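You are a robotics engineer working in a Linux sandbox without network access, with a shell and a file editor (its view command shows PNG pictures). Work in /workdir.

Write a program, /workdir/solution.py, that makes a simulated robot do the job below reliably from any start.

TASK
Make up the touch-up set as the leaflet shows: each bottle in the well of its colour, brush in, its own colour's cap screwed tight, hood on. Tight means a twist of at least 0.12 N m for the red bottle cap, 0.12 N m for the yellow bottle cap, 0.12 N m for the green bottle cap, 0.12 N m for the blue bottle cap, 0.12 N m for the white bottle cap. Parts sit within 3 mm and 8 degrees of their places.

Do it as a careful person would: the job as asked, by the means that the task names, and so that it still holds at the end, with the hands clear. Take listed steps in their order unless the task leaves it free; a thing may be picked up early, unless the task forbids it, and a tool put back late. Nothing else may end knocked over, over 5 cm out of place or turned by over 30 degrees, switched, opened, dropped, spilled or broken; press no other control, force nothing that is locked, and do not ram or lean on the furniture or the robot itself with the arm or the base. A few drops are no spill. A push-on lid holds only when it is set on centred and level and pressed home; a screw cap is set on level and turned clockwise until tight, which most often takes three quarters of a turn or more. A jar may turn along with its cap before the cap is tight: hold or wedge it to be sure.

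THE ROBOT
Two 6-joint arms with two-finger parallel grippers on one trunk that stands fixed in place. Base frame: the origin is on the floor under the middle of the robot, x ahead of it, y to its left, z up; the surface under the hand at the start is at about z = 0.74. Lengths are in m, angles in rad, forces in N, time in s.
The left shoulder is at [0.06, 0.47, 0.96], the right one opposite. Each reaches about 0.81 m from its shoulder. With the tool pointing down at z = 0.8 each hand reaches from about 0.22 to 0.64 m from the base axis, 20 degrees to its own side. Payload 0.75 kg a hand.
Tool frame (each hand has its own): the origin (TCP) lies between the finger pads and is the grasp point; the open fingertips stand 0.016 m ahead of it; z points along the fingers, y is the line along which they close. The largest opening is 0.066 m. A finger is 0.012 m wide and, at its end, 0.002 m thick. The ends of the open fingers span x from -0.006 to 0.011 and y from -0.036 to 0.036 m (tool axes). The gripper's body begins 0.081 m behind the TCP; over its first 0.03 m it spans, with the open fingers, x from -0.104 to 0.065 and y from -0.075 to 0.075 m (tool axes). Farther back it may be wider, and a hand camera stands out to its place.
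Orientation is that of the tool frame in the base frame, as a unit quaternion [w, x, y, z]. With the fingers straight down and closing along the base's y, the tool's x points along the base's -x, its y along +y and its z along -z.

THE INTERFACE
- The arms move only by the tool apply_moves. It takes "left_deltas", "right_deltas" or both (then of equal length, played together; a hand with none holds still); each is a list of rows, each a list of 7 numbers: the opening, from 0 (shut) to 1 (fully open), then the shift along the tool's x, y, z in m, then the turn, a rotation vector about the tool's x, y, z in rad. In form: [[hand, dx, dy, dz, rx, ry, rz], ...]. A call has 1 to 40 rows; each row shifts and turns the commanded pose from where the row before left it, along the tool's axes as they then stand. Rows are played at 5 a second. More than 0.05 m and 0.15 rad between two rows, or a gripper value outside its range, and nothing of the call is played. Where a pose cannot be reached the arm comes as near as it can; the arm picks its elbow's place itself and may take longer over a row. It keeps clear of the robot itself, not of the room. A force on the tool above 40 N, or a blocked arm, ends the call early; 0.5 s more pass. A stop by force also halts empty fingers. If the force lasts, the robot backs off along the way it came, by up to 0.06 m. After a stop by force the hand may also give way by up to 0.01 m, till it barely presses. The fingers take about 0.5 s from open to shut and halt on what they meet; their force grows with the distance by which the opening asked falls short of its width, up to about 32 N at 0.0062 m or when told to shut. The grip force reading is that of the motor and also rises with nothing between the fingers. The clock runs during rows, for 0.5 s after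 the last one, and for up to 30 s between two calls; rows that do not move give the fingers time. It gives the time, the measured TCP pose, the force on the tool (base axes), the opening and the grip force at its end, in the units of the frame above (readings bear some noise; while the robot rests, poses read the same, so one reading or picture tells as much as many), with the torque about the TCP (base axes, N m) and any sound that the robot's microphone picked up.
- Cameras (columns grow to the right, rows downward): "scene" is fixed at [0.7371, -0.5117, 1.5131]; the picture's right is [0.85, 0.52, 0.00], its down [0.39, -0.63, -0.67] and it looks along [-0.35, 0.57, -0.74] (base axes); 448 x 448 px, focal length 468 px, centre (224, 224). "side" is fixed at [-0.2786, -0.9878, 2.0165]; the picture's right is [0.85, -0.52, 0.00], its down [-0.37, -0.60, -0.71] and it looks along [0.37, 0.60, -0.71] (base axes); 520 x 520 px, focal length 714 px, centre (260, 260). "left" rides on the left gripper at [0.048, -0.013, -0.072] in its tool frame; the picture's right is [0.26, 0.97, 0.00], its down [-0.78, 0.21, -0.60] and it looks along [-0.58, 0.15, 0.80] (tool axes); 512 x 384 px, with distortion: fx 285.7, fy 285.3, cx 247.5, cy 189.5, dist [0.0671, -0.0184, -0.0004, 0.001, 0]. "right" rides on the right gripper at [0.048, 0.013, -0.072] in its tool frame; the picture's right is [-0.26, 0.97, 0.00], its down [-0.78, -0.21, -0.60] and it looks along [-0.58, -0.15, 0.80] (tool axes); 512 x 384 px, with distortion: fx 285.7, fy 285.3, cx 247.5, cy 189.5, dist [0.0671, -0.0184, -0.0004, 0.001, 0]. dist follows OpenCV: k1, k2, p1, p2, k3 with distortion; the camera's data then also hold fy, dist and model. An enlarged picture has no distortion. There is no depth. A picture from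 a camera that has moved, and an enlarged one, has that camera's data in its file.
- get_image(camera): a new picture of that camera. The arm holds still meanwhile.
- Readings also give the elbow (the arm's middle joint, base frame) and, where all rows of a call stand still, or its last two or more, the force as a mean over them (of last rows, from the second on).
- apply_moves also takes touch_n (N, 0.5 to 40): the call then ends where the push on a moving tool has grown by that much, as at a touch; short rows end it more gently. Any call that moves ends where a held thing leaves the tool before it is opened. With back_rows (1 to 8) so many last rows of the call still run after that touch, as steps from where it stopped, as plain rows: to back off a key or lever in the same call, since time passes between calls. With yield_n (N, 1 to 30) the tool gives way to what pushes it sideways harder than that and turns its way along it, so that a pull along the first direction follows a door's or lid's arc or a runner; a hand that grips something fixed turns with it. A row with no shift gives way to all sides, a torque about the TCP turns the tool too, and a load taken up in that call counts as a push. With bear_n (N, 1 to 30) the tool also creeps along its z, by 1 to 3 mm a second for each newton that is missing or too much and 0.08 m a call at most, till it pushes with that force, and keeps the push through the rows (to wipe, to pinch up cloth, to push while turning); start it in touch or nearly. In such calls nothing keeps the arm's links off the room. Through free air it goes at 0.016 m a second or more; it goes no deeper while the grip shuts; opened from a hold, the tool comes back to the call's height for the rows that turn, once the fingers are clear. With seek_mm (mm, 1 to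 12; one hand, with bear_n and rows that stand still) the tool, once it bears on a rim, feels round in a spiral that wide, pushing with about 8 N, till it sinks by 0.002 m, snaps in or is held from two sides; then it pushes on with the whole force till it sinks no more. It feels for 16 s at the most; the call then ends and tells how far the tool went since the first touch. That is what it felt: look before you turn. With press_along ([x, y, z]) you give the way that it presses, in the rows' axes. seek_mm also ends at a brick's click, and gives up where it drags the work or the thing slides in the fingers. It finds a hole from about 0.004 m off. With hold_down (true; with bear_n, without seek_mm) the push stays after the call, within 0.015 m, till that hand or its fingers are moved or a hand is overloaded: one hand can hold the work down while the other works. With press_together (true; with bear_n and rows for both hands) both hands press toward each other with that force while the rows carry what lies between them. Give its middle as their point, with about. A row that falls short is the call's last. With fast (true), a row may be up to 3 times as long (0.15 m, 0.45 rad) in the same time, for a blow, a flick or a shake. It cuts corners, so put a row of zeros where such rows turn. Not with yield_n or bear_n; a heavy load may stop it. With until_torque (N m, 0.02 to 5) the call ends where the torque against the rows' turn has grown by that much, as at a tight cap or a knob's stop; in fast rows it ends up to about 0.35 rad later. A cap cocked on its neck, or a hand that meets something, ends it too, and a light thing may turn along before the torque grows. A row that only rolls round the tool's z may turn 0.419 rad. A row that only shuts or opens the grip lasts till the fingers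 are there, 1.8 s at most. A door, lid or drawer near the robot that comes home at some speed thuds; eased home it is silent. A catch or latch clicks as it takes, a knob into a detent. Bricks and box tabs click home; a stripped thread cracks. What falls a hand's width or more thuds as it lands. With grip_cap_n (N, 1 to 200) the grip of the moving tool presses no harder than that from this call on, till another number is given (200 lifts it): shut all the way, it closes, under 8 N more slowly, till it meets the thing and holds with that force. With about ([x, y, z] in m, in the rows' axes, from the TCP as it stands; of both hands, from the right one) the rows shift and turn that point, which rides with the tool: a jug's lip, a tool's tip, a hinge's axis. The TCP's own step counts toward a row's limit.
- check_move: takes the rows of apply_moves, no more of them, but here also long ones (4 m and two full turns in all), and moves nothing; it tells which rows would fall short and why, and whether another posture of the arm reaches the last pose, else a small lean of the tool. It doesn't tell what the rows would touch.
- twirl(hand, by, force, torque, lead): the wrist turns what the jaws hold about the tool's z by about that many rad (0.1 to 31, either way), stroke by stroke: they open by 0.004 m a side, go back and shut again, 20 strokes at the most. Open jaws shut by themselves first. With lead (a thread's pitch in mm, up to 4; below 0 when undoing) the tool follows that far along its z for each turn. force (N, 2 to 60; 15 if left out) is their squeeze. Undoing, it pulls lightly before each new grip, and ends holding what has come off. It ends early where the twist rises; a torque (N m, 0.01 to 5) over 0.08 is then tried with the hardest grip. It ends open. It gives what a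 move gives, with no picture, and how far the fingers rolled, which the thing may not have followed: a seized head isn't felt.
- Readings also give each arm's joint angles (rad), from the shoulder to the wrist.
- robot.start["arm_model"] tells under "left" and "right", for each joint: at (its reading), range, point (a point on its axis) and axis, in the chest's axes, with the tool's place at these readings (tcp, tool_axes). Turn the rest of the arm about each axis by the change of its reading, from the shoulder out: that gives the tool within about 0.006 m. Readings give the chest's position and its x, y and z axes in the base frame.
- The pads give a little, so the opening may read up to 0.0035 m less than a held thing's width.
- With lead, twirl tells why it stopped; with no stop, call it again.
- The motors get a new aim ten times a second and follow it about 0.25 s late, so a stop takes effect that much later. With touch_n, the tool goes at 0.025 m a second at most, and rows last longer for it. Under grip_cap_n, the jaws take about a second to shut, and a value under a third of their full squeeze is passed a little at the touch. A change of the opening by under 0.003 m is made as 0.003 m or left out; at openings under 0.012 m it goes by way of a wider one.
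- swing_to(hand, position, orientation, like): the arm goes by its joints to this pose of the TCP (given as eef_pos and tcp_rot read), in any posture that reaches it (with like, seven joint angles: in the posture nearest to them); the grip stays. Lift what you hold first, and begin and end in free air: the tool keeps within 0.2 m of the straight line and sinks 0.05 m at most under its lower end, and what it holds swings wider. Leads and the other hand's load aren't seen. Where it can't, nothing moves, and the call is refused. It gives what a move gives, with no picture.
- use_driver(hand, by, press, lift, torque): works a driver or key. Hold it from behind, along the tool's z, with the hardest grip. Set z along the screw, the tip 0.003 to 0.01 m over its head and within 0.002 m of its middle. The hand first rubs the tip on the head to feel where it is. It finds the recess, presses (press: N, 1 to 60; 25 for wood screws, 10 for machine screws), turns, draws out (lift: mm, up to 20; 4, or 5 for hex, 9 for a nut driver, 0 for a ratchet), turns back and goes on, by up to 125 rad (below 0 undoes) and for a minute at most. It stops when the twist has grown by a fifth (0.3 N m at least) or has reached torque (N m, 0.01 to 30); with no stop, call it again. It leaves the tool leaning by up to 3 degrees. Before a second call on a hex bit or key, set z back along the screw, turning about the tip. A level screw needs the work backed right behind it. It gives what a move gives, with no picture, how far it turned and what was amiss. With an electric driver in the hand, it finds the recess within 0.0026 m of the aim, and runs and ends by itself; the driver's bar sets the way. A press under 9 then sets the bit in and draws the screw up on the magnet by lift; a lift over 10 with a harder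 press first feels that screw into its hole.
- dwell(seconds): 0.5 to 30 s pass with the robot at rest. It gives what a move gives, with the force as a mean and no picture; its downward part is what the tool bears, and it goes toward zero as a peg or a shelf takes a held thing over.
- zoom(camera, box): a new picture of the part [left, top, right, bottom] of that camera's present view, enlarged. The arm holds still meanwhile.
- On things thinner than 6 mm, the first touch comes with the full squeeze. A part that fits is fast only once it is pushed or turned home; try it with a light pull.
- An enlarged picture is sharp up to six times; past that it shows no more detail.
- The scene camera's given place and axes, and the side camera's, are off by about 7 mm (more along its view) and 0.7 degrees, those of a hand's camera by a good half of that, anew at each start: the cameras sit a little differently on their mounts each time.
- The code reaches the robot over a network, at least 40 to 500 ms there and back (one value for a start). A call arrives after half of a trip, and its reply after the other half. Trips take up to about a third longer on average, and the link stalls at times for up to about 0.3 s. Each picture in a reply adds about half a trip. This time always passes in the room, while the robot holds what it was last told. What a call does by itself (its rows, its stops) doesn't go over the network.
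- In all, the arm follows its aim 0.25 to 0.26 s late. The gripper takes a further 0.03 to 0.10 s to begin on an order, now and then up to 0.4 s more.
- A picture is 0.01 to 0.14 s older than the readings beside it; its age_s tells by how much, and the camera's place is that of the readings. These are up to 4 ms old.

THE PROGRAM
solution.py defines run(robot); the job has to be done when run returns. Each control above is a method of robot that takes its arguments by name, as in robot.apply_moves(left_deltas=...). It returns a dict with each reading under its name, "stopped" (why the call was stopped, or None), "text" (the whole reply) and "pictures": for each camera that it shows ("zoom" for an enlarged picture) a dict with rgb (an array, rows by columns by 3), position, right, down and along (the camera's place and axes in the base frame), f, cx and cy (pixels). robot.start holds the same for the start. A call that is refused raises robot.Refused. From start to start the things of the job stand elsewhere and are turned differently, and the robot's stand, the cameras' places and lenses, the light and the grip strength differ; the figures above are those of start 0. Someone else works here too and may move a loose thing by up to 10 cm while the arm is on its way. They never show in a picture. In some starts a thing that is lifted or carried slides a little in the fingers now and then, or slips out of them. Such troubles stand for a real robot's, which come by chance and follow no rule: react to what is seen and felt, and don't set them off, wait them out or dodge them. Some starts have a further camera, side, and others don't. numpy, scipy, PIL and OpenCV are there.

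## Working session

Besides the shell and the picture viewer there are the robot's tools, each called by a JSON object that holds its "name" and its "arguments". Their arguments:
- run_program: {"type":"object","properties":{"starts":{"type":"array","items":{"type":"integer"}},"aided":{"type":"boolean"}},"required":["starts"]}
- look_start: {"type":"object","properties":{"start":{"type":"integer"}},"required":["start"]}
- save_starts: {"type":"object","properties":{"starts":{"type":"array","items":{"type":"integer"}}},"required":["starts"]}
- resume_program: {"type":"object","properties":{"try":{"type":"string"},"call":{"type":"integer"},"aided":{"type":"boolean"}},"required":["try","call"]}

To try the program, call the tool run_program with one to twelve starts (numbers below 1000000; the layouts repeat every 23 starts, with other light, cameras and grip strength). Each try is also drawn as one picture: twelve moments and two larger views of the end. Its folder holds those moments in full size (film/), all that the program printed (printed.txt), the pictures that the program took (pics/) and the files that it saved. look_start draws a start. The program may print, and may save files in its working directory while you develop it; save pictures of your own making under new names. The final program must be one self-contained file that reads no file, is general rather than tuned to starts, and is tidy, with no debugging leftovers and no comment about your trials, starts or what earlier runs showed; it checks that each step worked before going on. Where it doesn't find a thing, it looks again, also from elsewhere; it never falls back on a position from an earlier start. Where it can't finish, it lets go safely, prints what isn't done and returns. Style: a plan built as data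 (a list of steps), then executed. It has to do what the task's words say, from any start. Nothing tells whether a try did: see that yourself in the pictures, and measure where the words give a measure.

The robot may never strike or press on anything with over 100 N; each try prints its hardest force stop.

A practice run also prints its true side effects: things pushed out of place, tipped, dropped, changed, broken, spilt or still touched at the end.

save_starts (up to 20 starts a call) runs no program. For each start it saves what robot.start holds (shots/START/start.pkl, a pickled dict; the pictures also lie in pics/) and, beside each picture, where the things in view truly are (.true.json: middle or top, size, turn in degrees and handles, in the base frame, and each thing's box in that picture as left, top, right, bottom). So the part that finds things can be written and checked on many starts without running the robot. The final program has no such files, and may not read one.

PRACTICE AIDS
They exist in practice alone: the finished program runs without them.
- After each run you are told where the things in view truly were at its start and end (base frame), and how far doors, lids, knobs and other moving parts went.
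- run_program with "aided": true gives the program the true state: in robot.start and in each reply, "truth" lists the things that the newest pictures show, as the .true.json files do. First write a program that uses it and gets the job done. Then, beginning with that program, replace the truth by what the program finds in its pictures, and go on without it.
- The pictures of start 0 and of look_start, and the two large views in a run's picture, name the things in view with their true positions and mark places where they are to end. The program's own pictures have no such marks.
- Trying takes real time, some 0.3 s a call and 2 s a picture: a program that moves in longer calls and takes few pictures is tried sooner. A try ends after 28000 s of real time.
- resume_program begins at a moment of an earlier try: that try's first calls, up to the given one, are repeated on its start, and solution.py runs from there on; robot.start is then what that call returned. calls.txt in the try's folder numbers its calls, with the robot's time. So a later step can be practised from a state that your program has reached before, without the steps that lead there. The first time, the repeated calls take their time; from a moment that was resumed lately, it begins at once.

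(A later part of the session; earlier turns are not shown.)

```bash
cd /workdir; cat src/00_head.py src/40_arm.py src/60_world.py
```

```text
"""Make up the touch-up set: bottles into their wells, brushes in, caps screwed on, hood on."""
import collections
import contextlib
import copy
import itertools
from dataclasses import dataclass, replace

import cv2
import numpy as np
from scipy import linalg, ndimage
from scipy.spatial import ConvexHull
from scipy.spatial.transform import Rotation

MM = 0.001
DEG = np.pi / 180
X, Y, Z = np.eye(3)
DOWN = np.diag([-1.0, 1, -1])


def TRACE(*args):
    pass
# ---------------------------------------------------------------- the arm's joints

SIDES = {'left': 1, 'right': -1}
UPPER_ARM, FOREARM, HAND = np.array([0.0596, 0, 0.2999]), 0.3, 0.1998
LOWEST = np.array([-1.9, -1.4, 0.60, -2.6, 0.33, -2.95])
HIGHEST = np.array([1.9, 1.19, 2.90, 2.6, 2.10, 2.95])
FULL_OPENING = 0.066
STIFFNESS = np.array([200, 285, 245, 40, 40, 10])       # N m per rad


def links(shoulder, q):
    """Each joint's axis and a point on it, and the tool's pose. Both arms count their angles as the right one does."""
    rot, at, axes, points = np.eye(3), shoulder, [], []
    for angle, axis, reach in zip(q, (Z, Y, Y, Z, Y, Z), (0 * Z, UPPER_ARM, FOREARM * Z, 0 * Z, HAND * Z, 0 * Z)):
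        axes.append(rot @ axis)
        points.append(at)
        rot = rot @ turn(axis * angle)
        at = at + rot @ reach
    return np.array(axes), np.array(points), frame(rot, at)


def jacobian(shoulder, q, point=None):
    """The nudge of the tool, about the point or else its own origin, for a turn of each joint."""
    axes, points, tool = links(shoulder, q)
    return np.c_[np.cross(axes, (tool[:3, 3] if point is None else point) - points), axes].T


def joints_for(shoulder, poses):
    """Joint angles for one tool pose or many, with the elbow up and the wrist unflipped; not a number where out of reach."""
    poses = np.asarray(poses)
    wrist = poses[..., :3, 3] - HAND * poses[..., :3, 2] - shoulder
    out, far, upper = np.hypot(wrist[..., 0], wrist[..., 1]), np.linalg.norm(wrist, axis=-1), length(UPPER_ARM)
    crook = np.arctan2(UPPER_ARM[0], UPPER_ARM[2])
    with np.errstate(invalid='ignore'):
        bend = np.arccos((far ** 2 - upper ** 2 - FOREARM ** 2) / (2 * upper * FOREARM))
    waist = np.arctan2(wrist[..., 1], wrist[..., 0])
    lift = np.arctan2(out, wrist[..., 2]) - np.arctan2(FOREARM * np.sin(bend), upper + FOREARM * np.cos(bend)) - crook
    pitch, zero = lift + bend + crook, np.zeros_like(waist)
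    cw, sw, cp, sp = np.cos(waist), np.sin(waist), np.cos(pitch), np.sin(pitch)
    back = np.stack([np.stack([cw * cp, sw * cp, -sp], -1), np.stack([-sw, cw, zero], -1),
                     np.stack([cw * sp, sw * sp, cp], -1)], -2)
    m = back @ poses[..., :3, :3]
    return np.stack([waist, lift, bend + crook, np.arctan2(m[..., 1, 2], m[..., 0, 2]),
                     np.arccos(np.clip(m[..., 2, 2], -1, 1)), np.arctan2(m[..., 2, 1], -m[..., 2, 0])], -1)


def room_to_limits(q):
    """The least angle between any joint and the end of the range in which it works well."""
    return np.nan_to_num(np.minimum(q - LOWEST, HIGHEST - q).min(-1), nan=-1.0)


def give(shoulder, q):
    """How far each joint sags under the arm's weight, and how far friction lets it trail its aim."""
    axes, points, tool = links(shoulder, q)
    hand = 8.3 * np.cross(carry(tool, (-0.012, 0, -0.12)) - points, -Z)
    arm = np.cross(8.8 * (points[2] - points[1]) + 4.0 * (points[3] - points[1]), -Z) @ axes[1]
    load = (hand * axes).sum(1) + arm * np.eye(6)[1]
    sag = load * (0, 3.3, 0.8, 6, 6, 0) + (0, 0, 3.5, 0, 0, 0)
    return sag * 0.001, (np.array([2.5, 10, 8, 3.5, 4.5, 4.5]) + abs(load) * (0, 1.1, 0, 0, 0, 0)) * 0.001


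def eased(count):
    """Shares of a way for so many rows, setting out and arriving gently."""
    speed = np.minimum(np.minimum(np.arange(count) + 1.0, 0.75 * (count - np.arange(count)) - 0.35), 2)
    return np.cumsum(speed) / speed.sum()


class Trouble(Exception):
    """A step did not go as it should."""


class Cornered(Trouble):
    """The fingers can't get at a thing."""


class Arm:
    """One arm. Its poses and joint angles are the true ones: the readings plus the errors that calibration finds."""

    def __init__(self, robot, side):
        self.robot, self.side = robot, side
        self.mounting = np.array([0.06, 0.47 * SIDES[side], 0.96])
        self.errors = np.zeros(15)                      # joints' zeros, the camera's mount, the shoulder's place
        self.habit = np.zeros((2, 6))                   # what each joint was seen to trail beyond `give`, falling and rising
        self.lean = np.zeros(6)                         # the side of its friction on which each joint rests
        self.opening = FULL_OPENING
        self.held, self.held_width, self.aim, self.aim_known = None, 0, None, False
        self.note(robot.start)
        self.told_mount = inv(links(self.mounting, self.reading)[2]) @ View(robot.start['pictures'][side]).told

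    @property
    def shoulder(self):
        return self.mounting + self.errors[12:]

    @property
    def mount(self):
        return nudged(self.told_mount, self.errors[6:12])

    @property
    def joints(self):
        return self.reading + self.errors[:6]

    @property
    def pose(self):
        return self.pose_at(self.joints)

    def pose_at(self, joints):
        return links(self.shoulder, joints)[2]

    def joints_at(self, poses):
        return joints_for(self.shoulder, poses)

    def solids(self):
        """A generous outline of the arm, for what it hides from a camera."""
        _, points, tool = links(self.shoulder, self.joints)
        joints, cube = [points[1] - 0.15 * Z, *points[1:4], carry(tool, -0.12 * Z)], corners(*[(-48, 48)] * 3)
        limbs = [(Piece(np.vstack([a + cube, b + cube])), np.eye(4)) for a, b in itertools.pairwise(joints)]
        hand = [block((-25, 25), (-80, 80), (-135, -70)), block((-112, 70), (-30, 30), (-145, -62))]
        return limbs + [(piece, tool) for piece in hand + finger_shape(self.width)]

    def note(self, reply):
        mirror = -SIDES[self.side]
        self.reading = np.array(reply[self.side + '_joint angles'])[[0, 1, 3, 4, 5, 6]] * (mirror, 1, 1, mirror, 1, mirror)
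        self.width = reply[self.side + '_finger_gap']
        self.torque = np.array(reply[self.side + '_wrist_torque'])
        self.force = np.array(reply[self.side + '_contact_force'])
        self.reply = reply

    def note_camera(self, told):
        """A picture tells the arm's pose afresh."""
        slope = jacobian(self.mounting, self.reading)
        miss = gap(links(self.mounting, self.reading)[2], told @ inv(self.told_mount))
        self.reading = self.reading + np.linalg.solve(slope.T @ slope + 1e-4 * np.eye(6), slope.T @ miss)

    def take_aim(self):
        """Give the motors a known aim that keeps the arm where it is."""
        self.aim, self.lean = self.reading - give(self.mounting, self.reading)[0], np.zeros(6)
        pose = links(self.mounting, self.aim)[2]
        x, y, z, w = Rotation.from_matrix(pose[:3, :3]).as_quat()
        try:
            self.note(self.robot.swing_to(hand=self.side, position=pose[:3, 3].tolist(), orientation=[w, x, y, z]))
        except self.robot.Refused:
            self.aim = self.reading
        self.aim_known = True

    def play(self, aims, **options):
        """Send the motors through these aims, a row or more for each. Returns why the robot stopped short, if it did."""
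        rows, at = [], links(self.mounting, self.aim)[2]
        for aim in aims:
            whole = gap(at, links(self.mounting, aim)[2])
            parts = int(max(length(whole[:3]) / 0.047, length(whole[3:]) / 0.142)) + 1
            for k in range(1, parts + 1):
                pose = links(self.mounting, self.aim + (aim - self.aim) * k / parts)[2]
                step, at = inv(at) @ pose, pose
                rows.append([self.opening / FULL_OPENING, *step[:3, 3].tolist(), *turn_of(step[:3, :3]).tolist()])
            self.aim = aim
        for k in range(0, len(rows), 40):
            self.note(self.robot.apply_moves(**{self.side + '_deltas': rows[k:k + 40]}, **options))
            if self.reply['stopped']:
                self.aim, self.lean, self.aim_known = self.reading, np.zeros(6), False
                return self.reply['stopped']
            if self.held and self.width < 0.4 * self.held_width:
                return 'the fingers are empty'
        return None

    def follow(self, path, force=None, **options):
        """Move through these joint angles, a row for each, aiming past them by the joints' sag and friction.
        With a force (N, base axes), the tool also bears that hard on what it meets."""
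        if not np.isfinite(path).all():
            raise Trouble('out of reach')
        if not self.aim_known:
            self.take_aim()
        aims, start = [], self.reading
        edge = start
        for joints in path:
            wanted = joints - self.errors[:6]
            moving = abs(wanted - edge) > 0.0009
            self.lean = np.where(moving, np.sign(wanted - edge), self.lean)
            edge = np.where(moving, wanted, edge)
            sag, trail = give(self.mounting, wanted)
            habit = np.where(self.lean > 0, self.habit[1], self.habit[0])
            aim = wanted - sag + trail * self.lean - habit
            if force is None:
                aims.append(np.where(edge != start, aim, self.aim))
            else:
                aims.append(aim + jacobian(self.shoulder, joints)[:3].T @ force / STIFFNESS)
        stopped = self.play(aims, **options)
        if force is None and not stopped:
            sure = abs(edge - start) > 0.004
            self.habit[(self.lean > 0).astype(int), np.arange(6)] += 0.3 * sure * np.clip(self.reading - wanted, -0.01, 0.01)
        return stopped

    def line(self, start, goal, stride=0.02):
        """Joint angles along the straight way between two poses."""
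        whole = gap(start, goal)
        count = int(max(length(whole[:3]) / stride, length(whole[3:]) / (5 * stride)) + 2)
        return list(self.joints_at([nudged(start, whole * share) for share in eased(count)]))

    def slide(self, goal, stride=0.02, **options):
        if stopped := self.follow(self.line(self.pose, goal, stride), **options):
            raise Trouble(f'the {self.side} arm stopped: {stopped}')

    def grip(self, opening):
        self.opening = float(np.clip(opening, 0, FULL_OPENING))
        self.play([self.aim])
# ---------------------------------------------------------------- what stands where

STAND = block((-400, 190), (-620, 620), (700, 835))
ALL_THINGS = block((-235, 150), (-470, 500), (-42, 78))     # the space in which loose things may stand, in the tray's frame


@dataclass(eq=False)
class Thing:
    kind: str
    colour: str
    pose: np.ndarray                        # in the base frame, as last seen
    in_hand: np.ndarray = None              # in the tool frame, while it is held
    home: str = None                        # the well at which it has been put, by its colour, or 'tray'
    oriented: bool = False                  # whether its label or its mouth has been seen

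    def __post_init__(self):
        self.shape = SHAPES[self.kind](self.colour)
        self.name = f'{self.colour} {self.kind}' if self.kind in ('bottle', 'cap') else self.kind

    @property
    def at(self):
        return self.pose[:3, 3]

    @property
    def axis(self):
        return self.pose[:3, 2]

    def solids(self, pose=None):
        return [(piece, self.pose if pose is None else pose) for piece in self.shape if piece.planes is not None]


def clearance(balls, poses, solids, most=0.025):
    """For each pose, the least distance of the balls that ride on it from the solids, up to `most`."""
    poses = np.asarray(poses).reshape(-1, 4, 4)
    points = (balls[:, :3] @ poses[:, :3, :3].transpose(0, 2, 1) + poses[:, None, :3, 3]).reshape(-1, 3)
    radii = np.tile(balls[:, 3], len(poses))
    low, high = np.ascontiguousarray(points.T - radii - most), np.ascontiguousarray(points.T + radii + most)
    least, largest = low.min(1), high.max(1)
    room = np.full(len(points), most)
    for piece, pose in solids:
        box = carry(pose, piece.box)
        bottom, top = box.min(0), box.max(0)
        if (least > top).any() or (largest < bottom).any():
            continue
        near = np.flatnonzero((low[2] < top[2]) & (low[1] < top[1]) & (high[1] > bottom[1]) & (low[0] < top[0]) & (high[0] > bottom[0]))
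        if len(near):
            room[near] = np.minimum(room[near], piece.distance(carry(inv(pose), points[near])) - radii[near])
    return room.reshape(len(poses), -1).min(1)


class World:
    """The arms, the fixed bench and the loose things, with safe ways to move among them and to look at them."""

    def __init__(self, robot):
        self.robot = robot
        self.arms = {side: Arm(robot, side) for side in SIDES}
        self.calibration = Calibration(self.arms.values(), shift((0.55, 0, TRAY_Z)))
        self.fixed_cameras = {name: View(picture).told for name, picture in robot.start['pictures'].items() if name not in SIDES}
        self.things = []
        self.blind_spots = []                   # places where a hand once failed to see a thing from close by
        self.unexplored = [ALL_THINGS]

    @property
    def tray(self):
        return self.calibration.tray

    def at_well(self, kind, colour):
        return next((thing for thing in self.things if thing.kind == kind and thing.home == colour), None)

    def loose(self):
        return [thing for thing in self.things if thing.home is None]

    def solids(self, *without, opaque=False):
        """All that stands in a hand's way, or only what stands in a camera's."""
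        fixed = [(piece, self.tray) for piece in BENCH + (self.unexplored + [WALL]) * (not opaque) if piece.planes is not None]
        loose = [solid for thing in self.things if thing.in_hand is None and thing not in without for solid in thing.solids()]
        return fixed + [(STAND, np.eye(4))] + [solid for solid in loose if solid[0].look or not opaque]

    def balls(self, arm, opening=None):
        """The outline of a hand with what it holds."""
        balls = gripper_balls(arm.width if opening is None else opening, arm.mount)
        if arm.held:
            balls = np.vstack([balls, np.c_[carry(arm.held.in_hand, SKINS[arm.held.kind]), np.zeros(len(SKINS[arm.held.kind]))]])
        return balls

    def route(self, arm, start, goal, margin=0.022):
        """Joint angles from start to goal, with the arm turned from the wall and raised as far as it takes to clear everything."""
        balls = self.balls(arm, max(arm.width, arm.opening))
        sweep = max(length(gap(arm.pose_at(a), arm.pose_at(b)) * (1, 1, 1, 0.12, 0.12, 0.12))
                    for a, b in itertools.pairwise(np.linspace(start, goal, 5))) * 4
        count = int(sweep / 0.012) + 2
        path, gone = np.linspace(start, goal, count), np.linspace(0, sweep, count)
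        apart = np.maximum(abs(gone[:, None] - gone) - 0.025, 0)
        for joint, solids in enumerate(([(WALL, self.tray)], [solid for solid in self.solids() if solid[0] is not WALL])):
            ends = clearance(balls, [arm.pose_at(start), arm.pose_at(goal)], solids, margin) - 0.002
            wanted = np.minimum(margin - 0.001, np.minimum(ends[0] + gone, ends[1] + sweep - gone))
            axes, _, poses = map(np.array, zip(*(links(arm.shoulder, joints) for joints in path)))
            notch = np.array([spin(axis * -0.03, arm.shoulder) for axis in axes[:, joint]])
            dodge, near = np.zeros(count), np.arange(count)
            while len(near := near[clearance(balls, poses[near], solids, margin) < wanted[near]]):
                dodge[near] += 0.03
                poses[near] = notch[near] @ poses[near]
                if dodge.max() > 0.47:
                    raise Trouble('no free way')
            path[:, joint] -= np.maximum(dodge - 1.5 * apart, 0).max(1)
        return np.vstack([start, path, goal])

    def travel(self, arm, goal, pace=1.0):
        """Take a hand through free air to a pose."""
        joints = arm.joints_at(goal)
        if not np.isfinite(joints).all():
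            raise Trouble('out of reach')
        route = self.route(arm, arm.joints, joints)
        poses = [arm.pose_at(joints) for joints in route]
        steps = np.array([gap(a, b) for a, b in itertools.pairwise(poses)])
        rows = np.max([np.linalg.norm(steps[:, :3], axis=1) / 0.036, np.linalg.norm(steps[:, 3:], axis=1) / 0.125,
                       abs(np.diff(route, axis=0)).max(1) / 0.16], 0)
        marks = np.r_[0, np.cumsum(rows / pace + 1e-9)]
        shares = eased(int(marks[-1] + 2.7)) * marks[-1]
        if stopped := arm.follow(np.stack([np.interp(shares, marks, column) for column in route.T], 1)):
            raise Trouble(f'the {arm.side} arm stopped on its way: {stopped}')

    def park(self, arm):
        side = SIDES[arm.side]
        pose = frame(turn(Z * side * -0.2) @ DOWN, (0.27, side * 0.43, 1.0))
        if length(gap(arm.pose, pose)) > 0.08:
            self.travel(arm, pose)

    def use(self, arm):
        """Give this arm the table."""
        for other in self.arms.values():
            if other is not arm:
                self.park(other)

    def zoom(self, camera, pose, points):
        """A picture from a camera that stands at this pose, enlarged as far as still shows the points."""
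        lens = self.robot.start['pictures'][camera]
        size = np.array(lens['rgb'].shape[1::-1], float)
        middle, share = size / 2, 1.0
        if points is not None:
            local = carry(inv(pose), points)
            flat = local[:, :2] / np.maximum(local[:, 2:], 0.02)
            pixels = np.clip(flat * lens['f'] + (lens['cx'], lens['cy']), 0, size)
            share = np.clip(((np.ptp(pixels, axis=0) + 24) / size).max(), 0.17, 1)
            middle = np.clip((pixels.min(0) + pixels.max(0)) / 2, size * share / 2, size * (1 - share / 2))
        box = np.r_[middle - size * share / 2, middle + size * share / 2].round().astype(int).tolist()
        return View(self.robot.zoom(camera=camera, box=box)['pictures']['zoom'])

    def gaze(self, camera, points=None):
        """A view from a fixed camera."""
        view = self.zoom(camera, self.fixed_cameras[camera], points)
        view.pose = self.fixed_cameras[camera]
        view.screens = [solid for arm in self.arms.values() for solid in arm.solids()]
        return view

    def look(self, arm, points=None):
        """A view from a hand's camera."""
        view = self.zoom(arm.side, arm.pose @ arm.mount, points)
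        arm.note_camera(view.told)
        view.arm, view.reading, view.width_held = arm, arm.reading, arm.width
        return self.aligned(view)

    def aligned(self, view):
        """Place a hand camera's view by the newest calibration, with the hand's own fingers as screens."""
        arm = view.arm
        view.tool = arm.pose_at(view.reading + arm.errors[:6])
        view.pose = view.tool @ arm.mount
        view.screens = [(piece, view.tool) for piece in finger_shape(view.width_held)]
        return view

    def loads(self):
        """What the hands hold, as far as it hides things."""
        return [solid for arm in self.arms.values() if arm.held for solid in arm.held.solids(arm.pose @ arm.held.in_hand) if solid[0].look]

    def screens(self):
        """The things that may hide the bench."""
        return self.loads() + [solid for thing in self.things if thing.in_hand is None for solid in thing.solids() if solid[0].look]

    def sight_tray(self, view):
        """Add what a view shows of the tray to the calibration."""
        arm = view.arm
        solids = self.screens()
        spread = self.calibration.doubt(arm, self.tray[:3, 3])
        fit = fit_well(BENCH, self.tray, [view], spread * 2 + spread_of(1, 0.3), solids)
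        fit = fit_shape(BENCH, fit.pose, [view], spread_of(8, 3), solids, seek=False)
        good = fit.support > 0.66 and fit.hold > 0.64 and fit.count > 40
        if good:
            self.calibration.saw_tray(arm, view, fit)
            self.aligned(view)
        TRACE('tray', view, [(BENCH, self.tray if good else fit.pose)], f'{fit.support:.2f} {fit.count} {fit.hold:.2f}')
        return good

    def sight_fingers(self, arm):
        """Find the camera's place on the hand from how it sees the fingers."""
        views, shapes = [], []
        for opening in (0.022, 0.05):
            arm.grip(opening)
            view = self.look(arm)
            eye = arm.told_mount[:3, 3]
            view.pose, view.screens = arm.told_mount, []
            shape = [Piece(piece.points - eye, piece.look) for piece in finger_shape(arm.width)]
            fit = fit_shape(shape, shift(eye), [view], spread_of(4, 0.2), start=views[-1].pose if views else None)
            fit = fit_shape(shape, shift(eye), [view], spread_of(4, 0.2), start=fit.pose)
            fit = fit_shape(shape, shift(eye), [view], spread_of(4, 0.2), start=fit.pose, seek=False)
            TRACE('fingers', view, [(shape, fit.pose)], f'{fit.support:.2f}')
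            views.append(fit)
        good = [fit for fit in views if fit.support > 0.6]
        if good:
            middle = np.mean([gap(shift(eye), fit.pose) for fit in good], 0)
            self.calibration.saw_fingers(arm, shift(eye) @ inv(nudged(shift(eye), middle)) @ arm.told_mount, good[-1].spread)
        return bool(good)

    def viewpoint(self, arm, point, distance=0.17, way=None, slant=0.45):
        """A free pose from which a hand's camera sees a point past the fingers, looking about along `way`
        and that far from straight down."""
        sight = unit(np.array([-0.22, 0.04 * SIDES[arm.side], 1]))
        outward = heading(point - arm.shoulder)
        rots = np.array([turn(Z * (outward + yaw)) @ turn(Y * -lean) @ DOWN
                         for yaw in np.arange(-5, 6) * 0.4 for lean in np.arange(-2, 7) * 0.16])
        poses = np.tile(np.eye(4), (len(rots), 1, 1))
        poses[:, :3, :3], poses[:, :3, 3] = rots, point - rots @ (arm.mount[:3, 3] + sight * distance)
        joints, sights = arm.joints_at(poses), rots @ sight
        wish = np.sin(slant) * (level(outward) if way is None else way) - np.cos(slant) * Z
        cost = np.linalg.norm(sights - wish, axis=1) + 0.05 * abs(np.nan_to_num(joints - arm.joints)).max(1)
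        order = [k for k in np.argsort(cost) if room_to_limits(joints[k]) > 0.03]
        for k in order[:25]:
            if clearance(self.balls(arm), poses[k], self.solids())[0] > 0.018:
                return poses[k], cost[k]
        return None, np.inf

    def approach(self, point, distance, way=None, slant=0.45, within=np.inf, arms=None):
        """Take the camera of the hand that does it best to such a viewpoint. Returns that arm, if any comes near enough."""
        options = [(*self.viewpoint(arm, point, distance, way, slant), arm) for arm in arms or self.arms.values()]
        pose, cost, arm = min(options, key=lambda option: option[1])
        if cost >= within:
            return None
        self.use(arm)
        arm.opening = FULL_OPENING
        self.travel(arm, pose)
        return arm

    def close_views(self, point, size):
        """Views of what lies within `size` mm of a point from two sides, each after the camera has got used to the light."""
        views = []
        for bearing in (-1.0, 1.0):
            if arm := self.approach(point, 0.23 if self.unexplored else 0.19, level(bearing)):
                self.robot.dwell(seconds=1.5)
                views.append(self.look(arm, point + corners(*[(-size, size)] * 3)))
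        return views
```

```bash
cd /workdir; cat src/62_finding.py src/63_marks.py src/65_survey.py src/20_shapes.py
```

```text
# ---------------------------------------------------------------- finding things by their colours

LOOK_NAMES = COLOURS + ('dark',)
UNKNOWN = 255
GRID = 5 * MM
SURE = 0.7                      # the merit of a match that needs no closer look

# Points within each kind, and the look that they have where it isn't the thing's own colour.
PROBES = {'bottle': [(corners((-12, 0, 12), (-12, 0, 12), (-25, -12, 2, 15)), None), (ring(6, 24, 4), 'white')],
          'cap': [(np.vstack([ring(10.5, z, 8) for z in (-11, 0, 11)]), None)],
          'brush': [(np.vstack([ring(5.5, 17, 5), ring(5.5, 25, 5), corners((0,), (0,), np.arange(-13, 12, 4))]), None),
                    (corners((0,), (0,), np.arange(-24, -16, 1.3)), 'dark')],
          'hood': [(corners((-4.5, 4.5), (-22, -11, 0, 11, 22), (35, 46)), None)]}
# Points just outside each kind.
SHELLS = {'bottle': np.vstack([corners((-21, 21), (-10, 10), (-18, 12)), corners((-10, 10), (-21, 21), (-18, 12))]),
          'cap': np.vstack([ring(19, -7, 6), ring(19, 9, 6), ring(6, 20, 2), ring(6, -20, 2)]),
          'brush': np.vstack([ring(13, 21, 6), ring(8, -4, 4), ring(3, 33, 2)]),
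          'hood': np.vstack([corners((-14, 14), (-18, 0, 18), (44,)), corners((0,), (-33, 33), (40, 46)), corners((0,), (-15, 15), (57,))])}
CORES = {'bottle': -5, 'cap': 0, 'brush': 21, 'hood': 40.5}       # the height of each kind's thickest part on its axis, mm
CORE_SIZES = {'bottle': 15, 'cap': 12, 'brush': 6.5, 'hood': 7}    # and its radius
# The ways in which each kind rests on a level top: the lean of its axis (degrees), and the height of its middle (mm).
STANCES = {'bottle': ((0, 28.5), (90, 15)), 'cap': ((0, 13.5), (90, 13)), 'brush': ((90, 8), (180, 27)), 'hood': ((0, 49.5), (90, 28))}


def ramp(values, low, high):
    return np.clip((values - low) / (high - low), 0, 1)


def backdrop(tone, ground):
    """The tones of a ground round each pixel, leaving out what stands on it."""
    size = ground.shape[::-1]
    small, known = (cv2.resize(np.float32(image), (size[0] // 8, size[1] // 8), interpolation=cv2.INTER_AREA) for image in (tone, ground))
    known = known > 0.95
    if not known.any():
        return np.full_like(tone, np.nan)
    mean = usual = np.median(small[known], 0)
    for _ in range(3):
        weight = np.float32(known / (1 + (((small - mean) / (0.3, 0.08, 0.08)) ** 2).sum(-1)) ** 2)[..., None]
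        mean = (cv2.GaussianBlur(small * weight, (0, 0), 5) + 1e-4 * usual) / (cv2.GaussianBlur(weight, (0, 0), 5)[..., None] + 1e-4)
    return cv2.resize(mean, size)


def classify(view, tray):
    """How much each pixel has each of the looks, in per cent; UNKNOWN where the bench itself might have that look."""
    tone = tones(view.rgb)
    light, redness, yellowness = np.moveaxis(tone, -1, 0)
    hidden, leaflet, case = view.cover(view.screens, 4), view.cover([(LEAFLET, tray)]), view.cover([(piece, tray) for piece in TRAY], 2)
    board, table, free = view.cover([(BOARD, tray)], -1), view.cover([(TABLE, tray)], -3), ~(hidden | leaflet | case)
    wood, grey = backdrop(tone, board & free), backdrop(tone, table & ~board & free)
    clipped = view.rgb.max(-1) > 248
    warmth = np.maximum(wood[..., 1] + wood[..., 2], 0.3 * ~clipped)
    on_wood = ramp((redness + yellowness) / np.where(warmth > 0.06, warmth, np.nan), 0.8, 0.45)
    on_wood *= ramp(light - wood[..., 0] - 0.35 * case, -0.6, -0.35)
    headroom = np.minimum(tones(np.full(3, 255.0))[0] - grey[..., 0], 0.25)
    on_grey = ramp((light - grey[..., 0]) / np.where(headroom > 0.06, headroom, np.nan), 0.15, 0.8)
    plain = ramp(np.hypot(redness, yellowness), 0.3, 0.2)
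    looks = np.stack([plain * np.where(board, on_wood, np.where(table, on_grey, np.nan)),
                      ramp(yellowness, -0.15, -0.3), ramp(np.minimum(-redness, yellowness), 0.03, 0.18),
                      ramp(yellowness - 0.5 * redness, 0.27, 0.42) * ramp(redness, -0.12, -0.04), ramp(redness, 0.3, 0.5),
                      plain * ramp(light - np.where(table & ~board & free, grey[..., 0], wood[..., 0]), -0.2, -0.5)], -1)
    strips = view.cover([(piece, tray) for piece in TRAY if piece.facing is not None], 2)
    looks[(view.rgb[..., :2].min(-1) > 243) & (looks[..., 3] < 0.5), 3] = np.nan
    looks[hidden] = looks[leaflet | strips, :-1] = looks[case, -1] = np.nan
    return np.nan_to_num(looks * 100, nan=UNKNOWN).astype(np.uint8)


class Evidence:
    """What a set of views tells of the looks of points in space."""

    def __init__(self, world, views):
        self.views, self.tray = views, world.tray
        self.looks = [classify(view, world.tray) for view in views]
        self.depths = [view.depths([(piece, world.tray) for piece in BENCH if piece.planes is not None]) for view in views]
        for thing in world.things:
            self.explain(thing)
        axes = np.meshgrid(np.arange(-0.235, 0.16, GRID), np.arange(-0.5, 0.53, GRID), np.arange(-0.038, 0.085, GRID), indexing='ij')
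        self.grid = carry(world.tray, np.stack(axes, -1))
        self.filled = self(self.grid)

    def explain(self, thing):
        """Count the pixels on a thing that has been found for no other."""
        for view, looks in zip(self.views, self.looks):
            if thing.kind == 'hood':
                looks[view.cover(thing.solids(), 2), LOOK_NAMES.index('white')] = UNKNOWN
            looks[view.cover([solid for solid in thing.solids() if solid[0].look], 2)] = UNKNOWN

    def near(self, point):
        """The same, of only the views that show what lies round a point."""
        part = copy.copy(self)
        keep = [k for k, view in enumerate(self.views) if view.sees(point + corners(*[(-25, 25)] * 3)).any()]
        part.views, part.looks, part.depths = ([column[k] for k in keep] for column in (self.views, self.looks, self.depths))
        return part

    def __call__(self, points):
        """For each point and look, the share of the views in which it has that look; less where few show it."""
        flat = points.reshape(-1, 3)
        total, count = np.zeros((2, len(flat), len(LOOK_NAMES)), np.float32)
        for view, looks, depths in zip(self.views, self.looks, self.depths):
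            pixels, depth = view.project(flat)
            seen = np.flatnonzero(view.inside(pixels))
            columns, rows = (pixels[seen] + 0.5).astype(int).T
            values, depth = looks[rows, columns], depth[seen]
            sharpness = np.minimum(view.f * MM / np.maximum(depth, 0.02), 1) ** 2 * (depth < depths[rows, columns] + MM)
            weight = np.float32(sharpness)[:, None] * (values != UNKNOWN)
            total[seen] += weight * values
            count[seen] += weight
        return (total / (count + 0.15) / 100).reshape(*points.shape[:-1], -1)

    def score(self, kind, colour, poses):
        """How well a thing of this kind and colour would match the views in each pose (0 to 1).
        Glare and labels look white, so that counts in part for any colour."""
        points = np.vstack([points for points, _ in PROBES[kind]] + [SHELLS[kind]])
        looks = np.array([LOOK_NAMES.index(look or colour) for points, look in PROBES[kind] for _ in points])
        shares = self(points @ poses[:, :3, :3].transpose(0, 2, 1) + poses[:, None, :3, 3])
        inner = shares[:, np.arange(len(looks)), looks] * (1 + shares[:, :len(looks), 0] * (looks > 0))
        return np.minimum(inner, 1).mean(1) - 0.5 * shares[:, len(looks):, looks[0]].mean(1)

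    def cores(self, kind, colour):
        """Points at which the thickest part of such a thing may lie, the likeliest first."""
        look, size = LOOK_NAMES.index(colour), CORE_SIZES[kind]
        full = ndimage.gaussian_filter(self.filled[..., look], 0.55 * size * MM / GRID, mode='constant')
        peaks = self.grid[(full == ndimage.maximum_filter(full, 3)) & (full > 0.12)]
        inner, outer = (self(peaks[:, None] + points)[..., look].mean(1)
                        for points in (corners(*[(-0.5 * size, 0.5 * size)] * 3), ring(1.9 * size + 2, 0, 8)))
        heights = np.array([height + np.cos(lean * DEG) * CORES[kind] for lean, height in STANCES[kind]]) * MM
        aloft = abs((peaks[:, 2] - ground_under(self.tray, peaks))[:, None] - heights).min(1)
        rank = inner - 0.7 * outer - 0.3 * ramp(aloft, 0.008, 0.025)
        cores = []
        for k in np.argsort(-rank):
            if inner[k] > 0.15 and len(cores) < 12 and all(length(peaks[k] - core) > 0.015 for core in cores):
                cores.append(peaks[k])
        return cores


def ground_under(tray, points):
    flat = carry(inv(tray), points) * (1, 1, 0)
    return np.select([top.distance(flat + top.middle * Z) < 0 for top in (TRAY[0], BOARD)], (TRAY_Z, BOARD_Z), TABLE_Z)


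def rest_poses(tray, kind, core):
    """Poses in which a thing would rest on the tray, the board or the table with its core over this point."""
    rots = [(yaw[:3, :3] @ turn(Y * lean * DEG), height) for lean, height in STANCES[kind] for yaw in YAWS[::3 if lean == 90 else 5]]
    return np.array([frame(rot, (*(core - rot[:, 2] * CORES[kind] * MM)[:2], ground_under(tray, core) + height * MM)) for rot, height in rots])


def spread_about(thing, point, shifts, turns, axes=np.eye(3)):
    """The spread of a thing that may shift, and turn about a point on its axis (mm)."""
    lever = np.eye(6)
    lever[:3, 3:] = np.cross(thing[:3, 2] * point * MM, np.eye(3)).T
    return lever @ spread_of(shifts, turns, axes) @ lever.T


def climb(evidence, kind, colour, poses, freedom):
    """Better each pose's match by ever narrower random nudges. Returns those that end apart, best first, with their scores."""
    dice, count = np.random.default_rng(0), len(poses)
    for size in (1, 0.8, 0.6, 0.45, 0.3, 0.2):
        trials = np.repeat(poses, 20, 0)
        deltas = dice.normal(size=(len(trials), 6)) * freedom * size * np.repeat((0.6 * CORE_SIZES[kind] * MM, 20 * DEG), 3)
        deltas[::20] = 0
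        core = trials[:, :3, 2] * CORES[kind] * MM
        trials[:, :3, :3] = Rotation.from_rotvec(deltas[:, 3:]).as_matrix() @ trials[:, :3, :3]
        trials[:, :3, 3] += deltas[:, :3] + core - trials[:, :3, 2] * CORES[kind] * MM
        scores = evidence.score(kind, colour, trials).reshape(count, -1)
        poses, scores = trials[scores.argmax(1) + 20 * np.arange(count)], scores.max(1)
    kept = []
    for k in np.argsort(-scores):
        if all(poses[k, :3, 2] @ pose[:3, 2] < 0.95 or length(gap(pose, poses[k])[:3]) > 0.006 for pose, _ in kept):
            kept.append((poses[k], scores[k]))
    return kept


def best_views(views, thing, solids, most=5):
    """The views that show a thing largest."""
    points = carry(thing.pose, PROBES[thing.kind][0][0])
    worth = np.array([view.sees(points, solids).mean() * min(view.f * MM / length(view.eye - thing.at), 2) for view in views])
    return [views[k] for k in np.argsort(-worth)[:most] if worth[k] > 0.25]


def matches(world, evidence, kind, colour, cores, resting):
    """Things that match the views with their cores near these points, resting level or anyhow, each with its merit (0 to 1)."""
    guesses, solids = [], world.solids(opaque=True)
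    rocks = kind == 'brush'
    for core in cores:
        part = evidence.near(core)
        if resting:
            poses, freedom = rest_poses(world.tray, kind, core), (1, 1, 0.3 * rocks, 0.4 * rocks, 0.4 * rocks, 1)
        else:
            poses = np.array([frame(rot, core - rot[:, 2] * CORES[kind] * MM) for rot in Rotation.random(300, random_state=0).as_matrix()])
            poses, freedom = poses[np.argsort(-part.score(kind, colour, poses))[:12]], 1
        guesses += [(score, pose, part) for pose, score in climb(part, kind, colour, poses, freedom)[:4]]
    for score, pose, part in sorted(guesses, key=lambda guess: -guess[0])[:6]:
        if score > 0.2:
            thing = Thing(kind, colour, pose)
            sizes = (2.5, 8) if not resting or rocks else ((3, 3, 1), (1, 1, 10))
            fit = fit_shape(thing.shape, pose, best_views(part.views, thing, solids), spread_about(pose, CORES[kind], *sizes), solids)
            thing.pose = fit.pose
            yield thing, 0.5 * part.score(kind, colour, fit.pose[None])[0] + 0.6 * fit.support * min(fit.count / 40, 1)


def find(world, evidence, kind, colour):
    """The best match for a thing, if there is a passable one, and its merit."""
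    cores = evidence.cores(kind, colour)
    best, most, log = None, 0.45, []
    for some, resting in ((cores[:2], True), (cores[2:], True), (cores[:4], False)):
        for thing, merit in matches(world, evidence, kind, colour, some, resting):
            merit -= 0.07 * (not resting)
            log.append(merit)
            if merit > most:
                best, most = thing, merit
            if most > 0.76:
                break
        if most > SURE:
            break
    TRACE('find', None, (), f'{colour} {kind} {most:.2f} of ' + ' '.join(f'{m:.2f}' for m in log))
    return best, most


INVENTORY = ([('bottle', colour) for colour in COLOURS[1:]] + [('cap', colour) for colour in COLOURS[1:]]
             + [('hood', 'dark'), ('bottle', 'white'), ('cap', 'white')] + [('brush', 'white')] * len(COLOURS))


def missing(world):
    wanted = list(INVENTORY)
    for thing in world.things:
        wanted.remove((thing.kind, thing.colour))
    return wanted


def find_things(world, views):
    """Look through the views for each thing whose place isn't known. Returns those found, each with its merit."""
    evidence, found = Evidence(world, views), []
    for kind, colour in missing(world):
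        thing, merit = find(world, evidence, kind, colour)
        if thing:
            world.things.append(thing)
            evidence.explain(thing)
            found.append((thing, merit))
    return found
# ---------------------------------------------------------------- which way round a bottle or a cap is

def label_shows(view, pose, solids):
    """How plainly a view shows two lines of print on a bottle's -y side (over 1 for sure); not a number where it can't."""
    heights = np.arange(-6, 13.1, 0.5)
    points = carry(pose, corners(np.arange(-7, 8, 2), (-15,), heights)).reshape(8, -1, 3)
    if pose[:3, 1] @ unit(view.eye - pose[:3, 3]) > -0.2 or view.sees(points[::3, ::6].reshape(-1, 3), solids).mean() < 0.95:
        return np.nan
    pixels = view.project(points)[0]
    light = tones(view.sample(pixels).mean(0))[:, 0]
    paper, upper, between, lower, foot = (np.interp(z + np.arange(-3, 4) / 2, heights, light) for z in (10, 7, 3.3, -0.5, -3.6))
    shows = np.minimum(np.minimum(paper, between) - upper, np.minimum(between, foot) - lower).max() / 0.04
    sharpness = abs(np.linalg.det([(pixels[:, -1] - pixels[:, 0]).mean(0), unit((pixels[-1] - pixels[0]).mean(0))])) / np.ptp(heights)
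    return shows if shows > 1 or sharpness > 0.8 else np.nan


def mouth_shows(view, pose, solids, end=-13.5, radius=11.7):
    """How plainly a view shows a hollow in a cap's end, or in another with this z and radius (over 1 for sure);
    not a number where it can't."""
    way = carry(inv(pose), view.eye)
    inner, rim = carry(pose, ring(0.34 * radius, end, 12)), carry(pose, ring(radius, end, 12))
    if unit(way)[2] * np.sign(end) < 0.35 or view.f * MM / length(way) < 0.7 or view.sees(np.vstack([inner, rim]), solids).mean() < 0.8:
        return np.nan
    inner, rim = (tones(view.sample(view.project(points)[0]))[:, 0] for points in (inner, rim))
    return (np.percentile(rim, 60) - np.percentile(inner, 60)) / 0.5


# For each kind with a mark: the test, the way that the mark faces, and the turns that leave its outline as it was.
MARKS = {'bottle': (label_shows, -Y, YAWS[::6]), 'cap': (mouth_shows, -Z, [np.eye(4), spin(X * np.pi)])}


def orient(world, thing, views):
    """Turn a thing's pose the right way round, looking at the sides that the views don't show until its mark is seen."""
    test, facing, turns = MARKS[thing.kind]
    solids, shows = world.solids(thing, opaque=True), np.full(len(turns), np.nan)

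    def more_views():
        yield from ((view, thing.pose) for view in views)
        for camera in world.fixed_cameras:
            yield refitted(world.gaze(camera, carry(thing.pose, SKINS[thing.kind] * 1.6)))
        for k in np.argsort(np.nan_to_num(shows, nan=-9)):
            way = -(thing.pose @ turns[k])[:3, :3] @ facing
            arm = world.approach(thing.at, 0.2, unit(way * (1, 1, 0)), 0.65 * length(way[:2]), 0.6) if way[2] < 0.7 else None
            if arm:
                yield refitted(world.look(arm, carry(thing.pose, SKINS[thing.kind] * 1.6)))

    def refitted(view):
        return view, fit_shape(thing.shape, thing.pose, [view], spread_of(1.2, 1), solids).pose

    for count, (view, pose) in enumerate(more_views(), 1):
        shows = np.fmax(shows, [test(view, pose @ by, solids) for by in turns])
        thing.oriented = (shows > 1).any() or thing.kind == 'cap' and (shows < 0.6).any()
        if thing.oriented and count >= len(views):
            break
    TRACE('orient', None, (), f'{thing.name} {shows.round(1)} after {count - len(views)}')
    thing.pose = thing.pose @ turns[np.nan_to_num(shows, nan=0.95).argmax()]
# ---------------------------------------------------------------- looking round

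# Views for the left hand, mirrored for the right: the point looked at (tray frame, mm), from how far (m),
# along which heading (degrees) and how far from straight down (rad).
TOUR = [((0, 50), 0.30, -35, 0.50), ((0, 70), 0.23, 0, 0.45), ((-10, 70), 0.22, -60, 0.15), ((0, 40), 0.26, -90, 0.65),
        ((-130, 170), 0.28, -110, 0.45), ((-170, 390), 0.28, -90, 0.25), ((-180, 280), 0.30, 0, 0.15),
        ((-90, 380), 0.26, 20, 0.50), ((30, 400), 0.28, -60, 0.25), ((-40, 200), 0.28, 0, 0.60)]
CLOSE_TOUR = [((x, y), 0.23, -50 * (k % 3), 0.3) for k, (y, x) in enumerate(itertools.product((50, 180, 310, 430), (-190, -65, 60)))]


def guess_tray(view):
    """The pose in which the tray's row of colour strips shows best."""
    places = np.stack(np.meshgrid(np.arange(0.33, 0.75, 0.003), np.arange(-0.25, 0.3, 0.004), TRAY_Z), -1)[:, :, 0]
    guesses = []
    for yaw in np.arange(-4, 5) * 0.04:
        def tone(xs, k):
            offsets = corners(xs, (k - 2) * WELL_PITCH + np.array([-8, 8]), (0,)) @ turn(Z * yaw).T
            return tones(np.mean([view.sample(view.project(places + offset)[0]) for offset in offsets], 0))

        white, blue, green, yellow, red = (tone((-20, 20), k) - tone((0,), k) for k in range(len(COLOURS)))
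        score = np.clip([white[..., 0], -blue[..., 2], -green[..., 1], yellow[..., 0], yellow[..., 2], red[..., 1]], 0.01, 1).prod(0)
        guesses.append((score.max(), frame(turn(Z * yaw), places.reshape(-1, 3)[score.argmax()])))
    return max(guesses, key=lambda guess: guess[0])[1]


def find_tray(world):
    """Find the tray roughly, with the fixed cameras or else with a hand's."""
    middle = carry(world.tray, corners((-120, 120), (-200, 250), (0,)))

    def views():
        for camera in world.fixed_cameras:
            yield world.gaze(camera, middle)
        for x, arm in itertools.product((0.48, 0.6), world.arms.values()):
            if world.approach(np.array([x, 0.08 * SIDES[arm.side], TRAY_Z]), 0.34, X, arms=[arm]):
                yield world.look(arm)

    for view in views():
        fit = fit_shape(BENCH, guess_tray(view), [view], spread_of((5, 5, 8), (1.5, 1.5, 2)))
        TRACE('find tray', view, [(BENCH, fit.pose)], f'{fit.support:.2f} {fit.count}')
        if fit.support > 0.65 and fit.count > 60:
            world.calibration.guess = world.calibration.tray = frame(turn(Z * heading(fit.pose[:3, 0])), (*fit.pose[:2, 3], TRAY_Z))
            return
    raise Trouble('found no tray')


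def tour(world, stops, pause=0):
    """Take each hand's camera to these stops and return the views."""
    views = []
    for arm, ((x, y), distance, bearing, slant) in itertools.product(world.arms.values(), stops):
        side = SIDES[arm.side]
        if world.approach(carry(world.tray, np.array([x, y * side, -15]) * MM), distance, level(bearing * side * DEG), slant, arms=[arm]):
            if pause:
                world.robot.dwell(seconds=pause)
            views.append(world.look(arm))
            world.sight_tray(views[-1])
    return views


def fixed_views(world):
    """Views of the whole bench from the fixed cameras, each set right by how it shows the tray."""
    views = []
    world.use(None)
    for camera in list(world.fixed_cameras):
        view = world.gaze(camera, carry(world.tray, corners((-130, 40), (-140, 140), (0,))))
        fit = fit_well(BENCH, world.tray, [view], spread_of(14, 0.8), world.screens(), 4)
        TRACE('fixed', view, [(BENCH, fit.pose)], f'{fit.support:.2f} {fit.count}')
        if fit.support > 0.6 and fit.count > 50:
            view.pose = world.fixed_cameras[camera] = world.tray @ inv(fit.pose) @ view.pose
            views += [view] + [world.gaze(camera, carry(world.tray, corners((-220, 130), ys, (-30,))))
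                               for ys in ((-460, -130), (-170, 170), (130, 490))]
        else:
            del world.fixed_cameras[camera]
    return views


def survey(world):
    """Find each thing whose place isn't known, looking closer at doubtful ones and from elsewhere for missing ones."""
    views, fixed = tour(world, TOUR), fixed_views(world)
    looked_at, toured_close = [], False
    for rounds_left in (3, 2, 1, 0):
        views = [world.aligned(view) for view in views]
        doubtful = [thing for thing, merit in find_things(world, views + fixed)
                    if merit < (0.55 if not rounds_left or any(length(thing.at - point) < 0.02 for point in looked_at) else SURE)]
        world.things = [thing for thing in world.things if thing not in doubtful]
        if not missing(world) or not rounds_left:
            break
        new = [thing.at for thing in doubtful if all(length(thing.at - point) > 0.02 for point in looked_at)]
        if len(new) < len(missing(world)) and not toured_close:
            views, toured_close = views + tour(world, CLOSE_TOUR, 1), True
        for point in new:
            views += world.close_views(point, 60)
        looked_at += new
    world.unexplored = []
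    for thing in world.loose():
        if thing.kind in MARKS:
            orient(world, thing, views + fixed)
    TRACE('survey', world)


def set_up(world):
    """Find the tray, and how the cameras sit on the hands."""
    for arm in world.arms.values():
        arm.take_aim()
        world.park(arm)
        world.sight_fingers(arm)
    find_tray(world)
# ---------------------------------------------------------------- the things, in mm, each about its own middle

COLOURS = ('white', 'blue', 'green', 'yellow', 'red')
TABLE_Z, BOARD_Z, TRAY_Z = 0.740, 0.752, 0.782
WELL_PITCH = 50


def bottle_shape(colour):
    return [Piece(rounded((-15, 15), (-15, 15), (-28.5, 17.7), 3.1), colour, coarse=corners((-15, 15), (-15, 15), (-28.5, 17.3))),
            lathe([(8.73, 17.7), (8.73, 27.8)], 'pale'),
            disc(5.55, 27.8, 'dark')]


def cap_shape(colour):
    return [lathe([(12.8, -13.3), (12.8, 11.7), (11.3, 13.3)], colour),
            disc(11.3, 13.3, 'crease'),
            disc(10.5, -13.3, 'dark', -Z)]


def brush_shape(look):
    """Its head is white, or shaded between the fingers."""
    return [lathe([(8, 15), (8, 26), (7, 27)], look),
            disc(7, 27, 'crease' if look == 'white' else look),
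            lathe([(2, 8), (4, 12), (4, 15)], look),
            lathe([(2, -15.6), (2, 8)], 'white'),
            lathe([(1, -26.7), (2.4, -22.5), (2.4, -15.6)], 'dark')]


def tray_shape():
    """The origin lies in the middle of the top, the wells along y."""
    pieces = [block((-23.8, 23.8), (-125.7, 125.7), (-20, -0.4), 'dark'), block((-27.7, 27.7), (-129.5, 129.5), (-29.2, -20), 'dark')]
    for k, colour in enumerate(COLOURS):
        y, look = (k - 2) * WELL_PITCH, 'bright' if colour == 'white' else colour
        pieces += [Piece(corners((side * 16.2, side * 23.3), (y - 15.1, y + 15.1), (0,)), look, Z) for side in (1, -1)]
        pieces.append(Piece(corners((-24.2,), (y - 21, y + 21), (-13.1, -3)), look, -X))
    return pieces


def rack_shape():
    """The rack and the cleats, which are fixed to the board round the tray."""
    pieces = [RACK_BAR]
    for side in (1, -1):
        pieces += [block((-115, -85), (side * 100, side * 110), (-30, 13.7)), block((-20, 20), (side * 131, side * 143), (-30, -21))]
        pieces += [block((end * 29, end * 41), (side * 95, side * 125), (-30, -21)) for end in (1, -1)]
    return pieces + [Piece(ring(4.3, 13.75, 16) + np.array([-100, k * 40, 0]) * MM, 'dark', Z) for k in range(-2, 3)]


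# The bench, in the tray's frame.
TRAY = tray_shape()
RACK_BAR = block((-115, -85), (-100, 100), (5.7, 13.7))
BOARD = block((-199, 120), (-360, 360), (-42, -30))
TABLE = block((-235, 600), (-900, 620), (-80, -42))
LEAFLET = Piece(np.vstack([corners((150, 400), (-250, 230), (-42,)), corners((290, 400), (-250, 230), (240,))]))
WALL = block((-900, 900), (620, 800), (-42, 900))
BENCH = TRAY + rack_shape() + [BOARD, LEAFLET, TABLE]


def finger_shape(opening):
    """Both fingers in the tool frame, `opening` m apart."""
    wedge = np.vstack([corners((-1.9, 8.1), (0, 1.7), (16,)), corners((-21.2, 18.8), (25.7,), (-38,)),
                       corners((-25.5, 21.2), (6.5, 26.1), (-50,))])
    bulge = np.vstack([ring(9.55, y, 16)[:, [0, 2, 1]] + np.array([x, 0, z]) * MM
                       for x, z in ((-16.4, -51.3), (17.65, -49.5)) for y in (6.6, 26.1)])
    foot = corners((-19, 21), (6, 26), (-81, -58))
    return [Piece((points + Y * opening / 2) * (1, side, 1), look)
            for side in (1, -1) for points, look in ((wedge, 'dark'), (bulge, 'dark'), (foot, None))]


def hood_shape(_):
    """The long side lies along y."""
    return [Piece(rounded((-7, 7), (-24.9, 24.9), (31.5, 49.5), 3), 'dark', coarse=corners((-7, 7), (-25, 25), (31.5, 49.5))),
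            block((-28, 28), (-130, 130), (-49.5, 31.5))]


def gripper_balls(opening, mount):
    """Points and balls that outline the gripper in the tool frame: rows of x, y, z and radius."""
    balls = []
    for z in (16, 11, 6, 0, -7, -15, -24, -34, -44, -54, -61):
        low, high = np.interp(z, (-61, -52, 16), (-21, -26, -1.9)), np.interp(z, (-61, -50, -38, 16), (22, 27, 20, 8.1))
        inner, outer = np.interp(z, (-50, 16), (6.5, 0)), np.interp(z, (-38, 16), (26, 1.7))
        xs, ys = np.linspace(low, high, 3 if z > -10 else 4), np.linspace(inner, outer, 2 if z > -10 else 3)
        rim = [(x, y) for x in xs for y in ys if x in xs[[0, -1]] or y in ys[[0, -1]]]
        balls += [(x, way * (y + opening / MM / 2), z, 0) for x, y in rim for way in (1, -1)]
    balls += [(x, y, -87, 12) for x in (-10, 10) for y in np.linspace(-67, 67, 7)]
    balls += [(x, y, z, 11) for x, z in ((-95, -107), (-99, -120), (-82, -112), (-68, -119), (-73, -131)) for y in (-12, 12)]
    balls += [(*carry(mount, -0.008 * Z) / MM, 14), (32, mount[1, 3] / MM, -90, 12), (-44, 0, -126, 16)]
    balls += [(0, 0, z, 36) for z in (-125, -160, -200)]
    return np.array(balls) * MM


def skin(shape):
    """Points all over a shape's solids."""
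    points = []
    for piece in shape:
        if piece.planes is not None:
            low, high = piece.box[0], piece.box[-1]
            counts = np.clip((high - low) / 0.008, 1, 12).astype(int) + 2
            grid = np.array(list(itertools.product(*map(np.linspace, low, high, counts))))
            ways = grid[((grid == low) | (grid == high)).any(1)] - piece.middle
            slopes = ways @ piece.planes[:, :3].T / -(piece.planes[:, :3] @ piece.middle + piece.planes[:, 3])
            points.append(piece.middle + ways / slopes.max(1, keepdims=True))
    return np.vstack(points)


SHAPES = {'bottle': bottle_shape, 'brush': brush_shape, 'cap': cap_shape, 'hood': hood_shape}
SKINS = {kind: skin(shape('white')) for kind, shape in SHAPES.items()}
```

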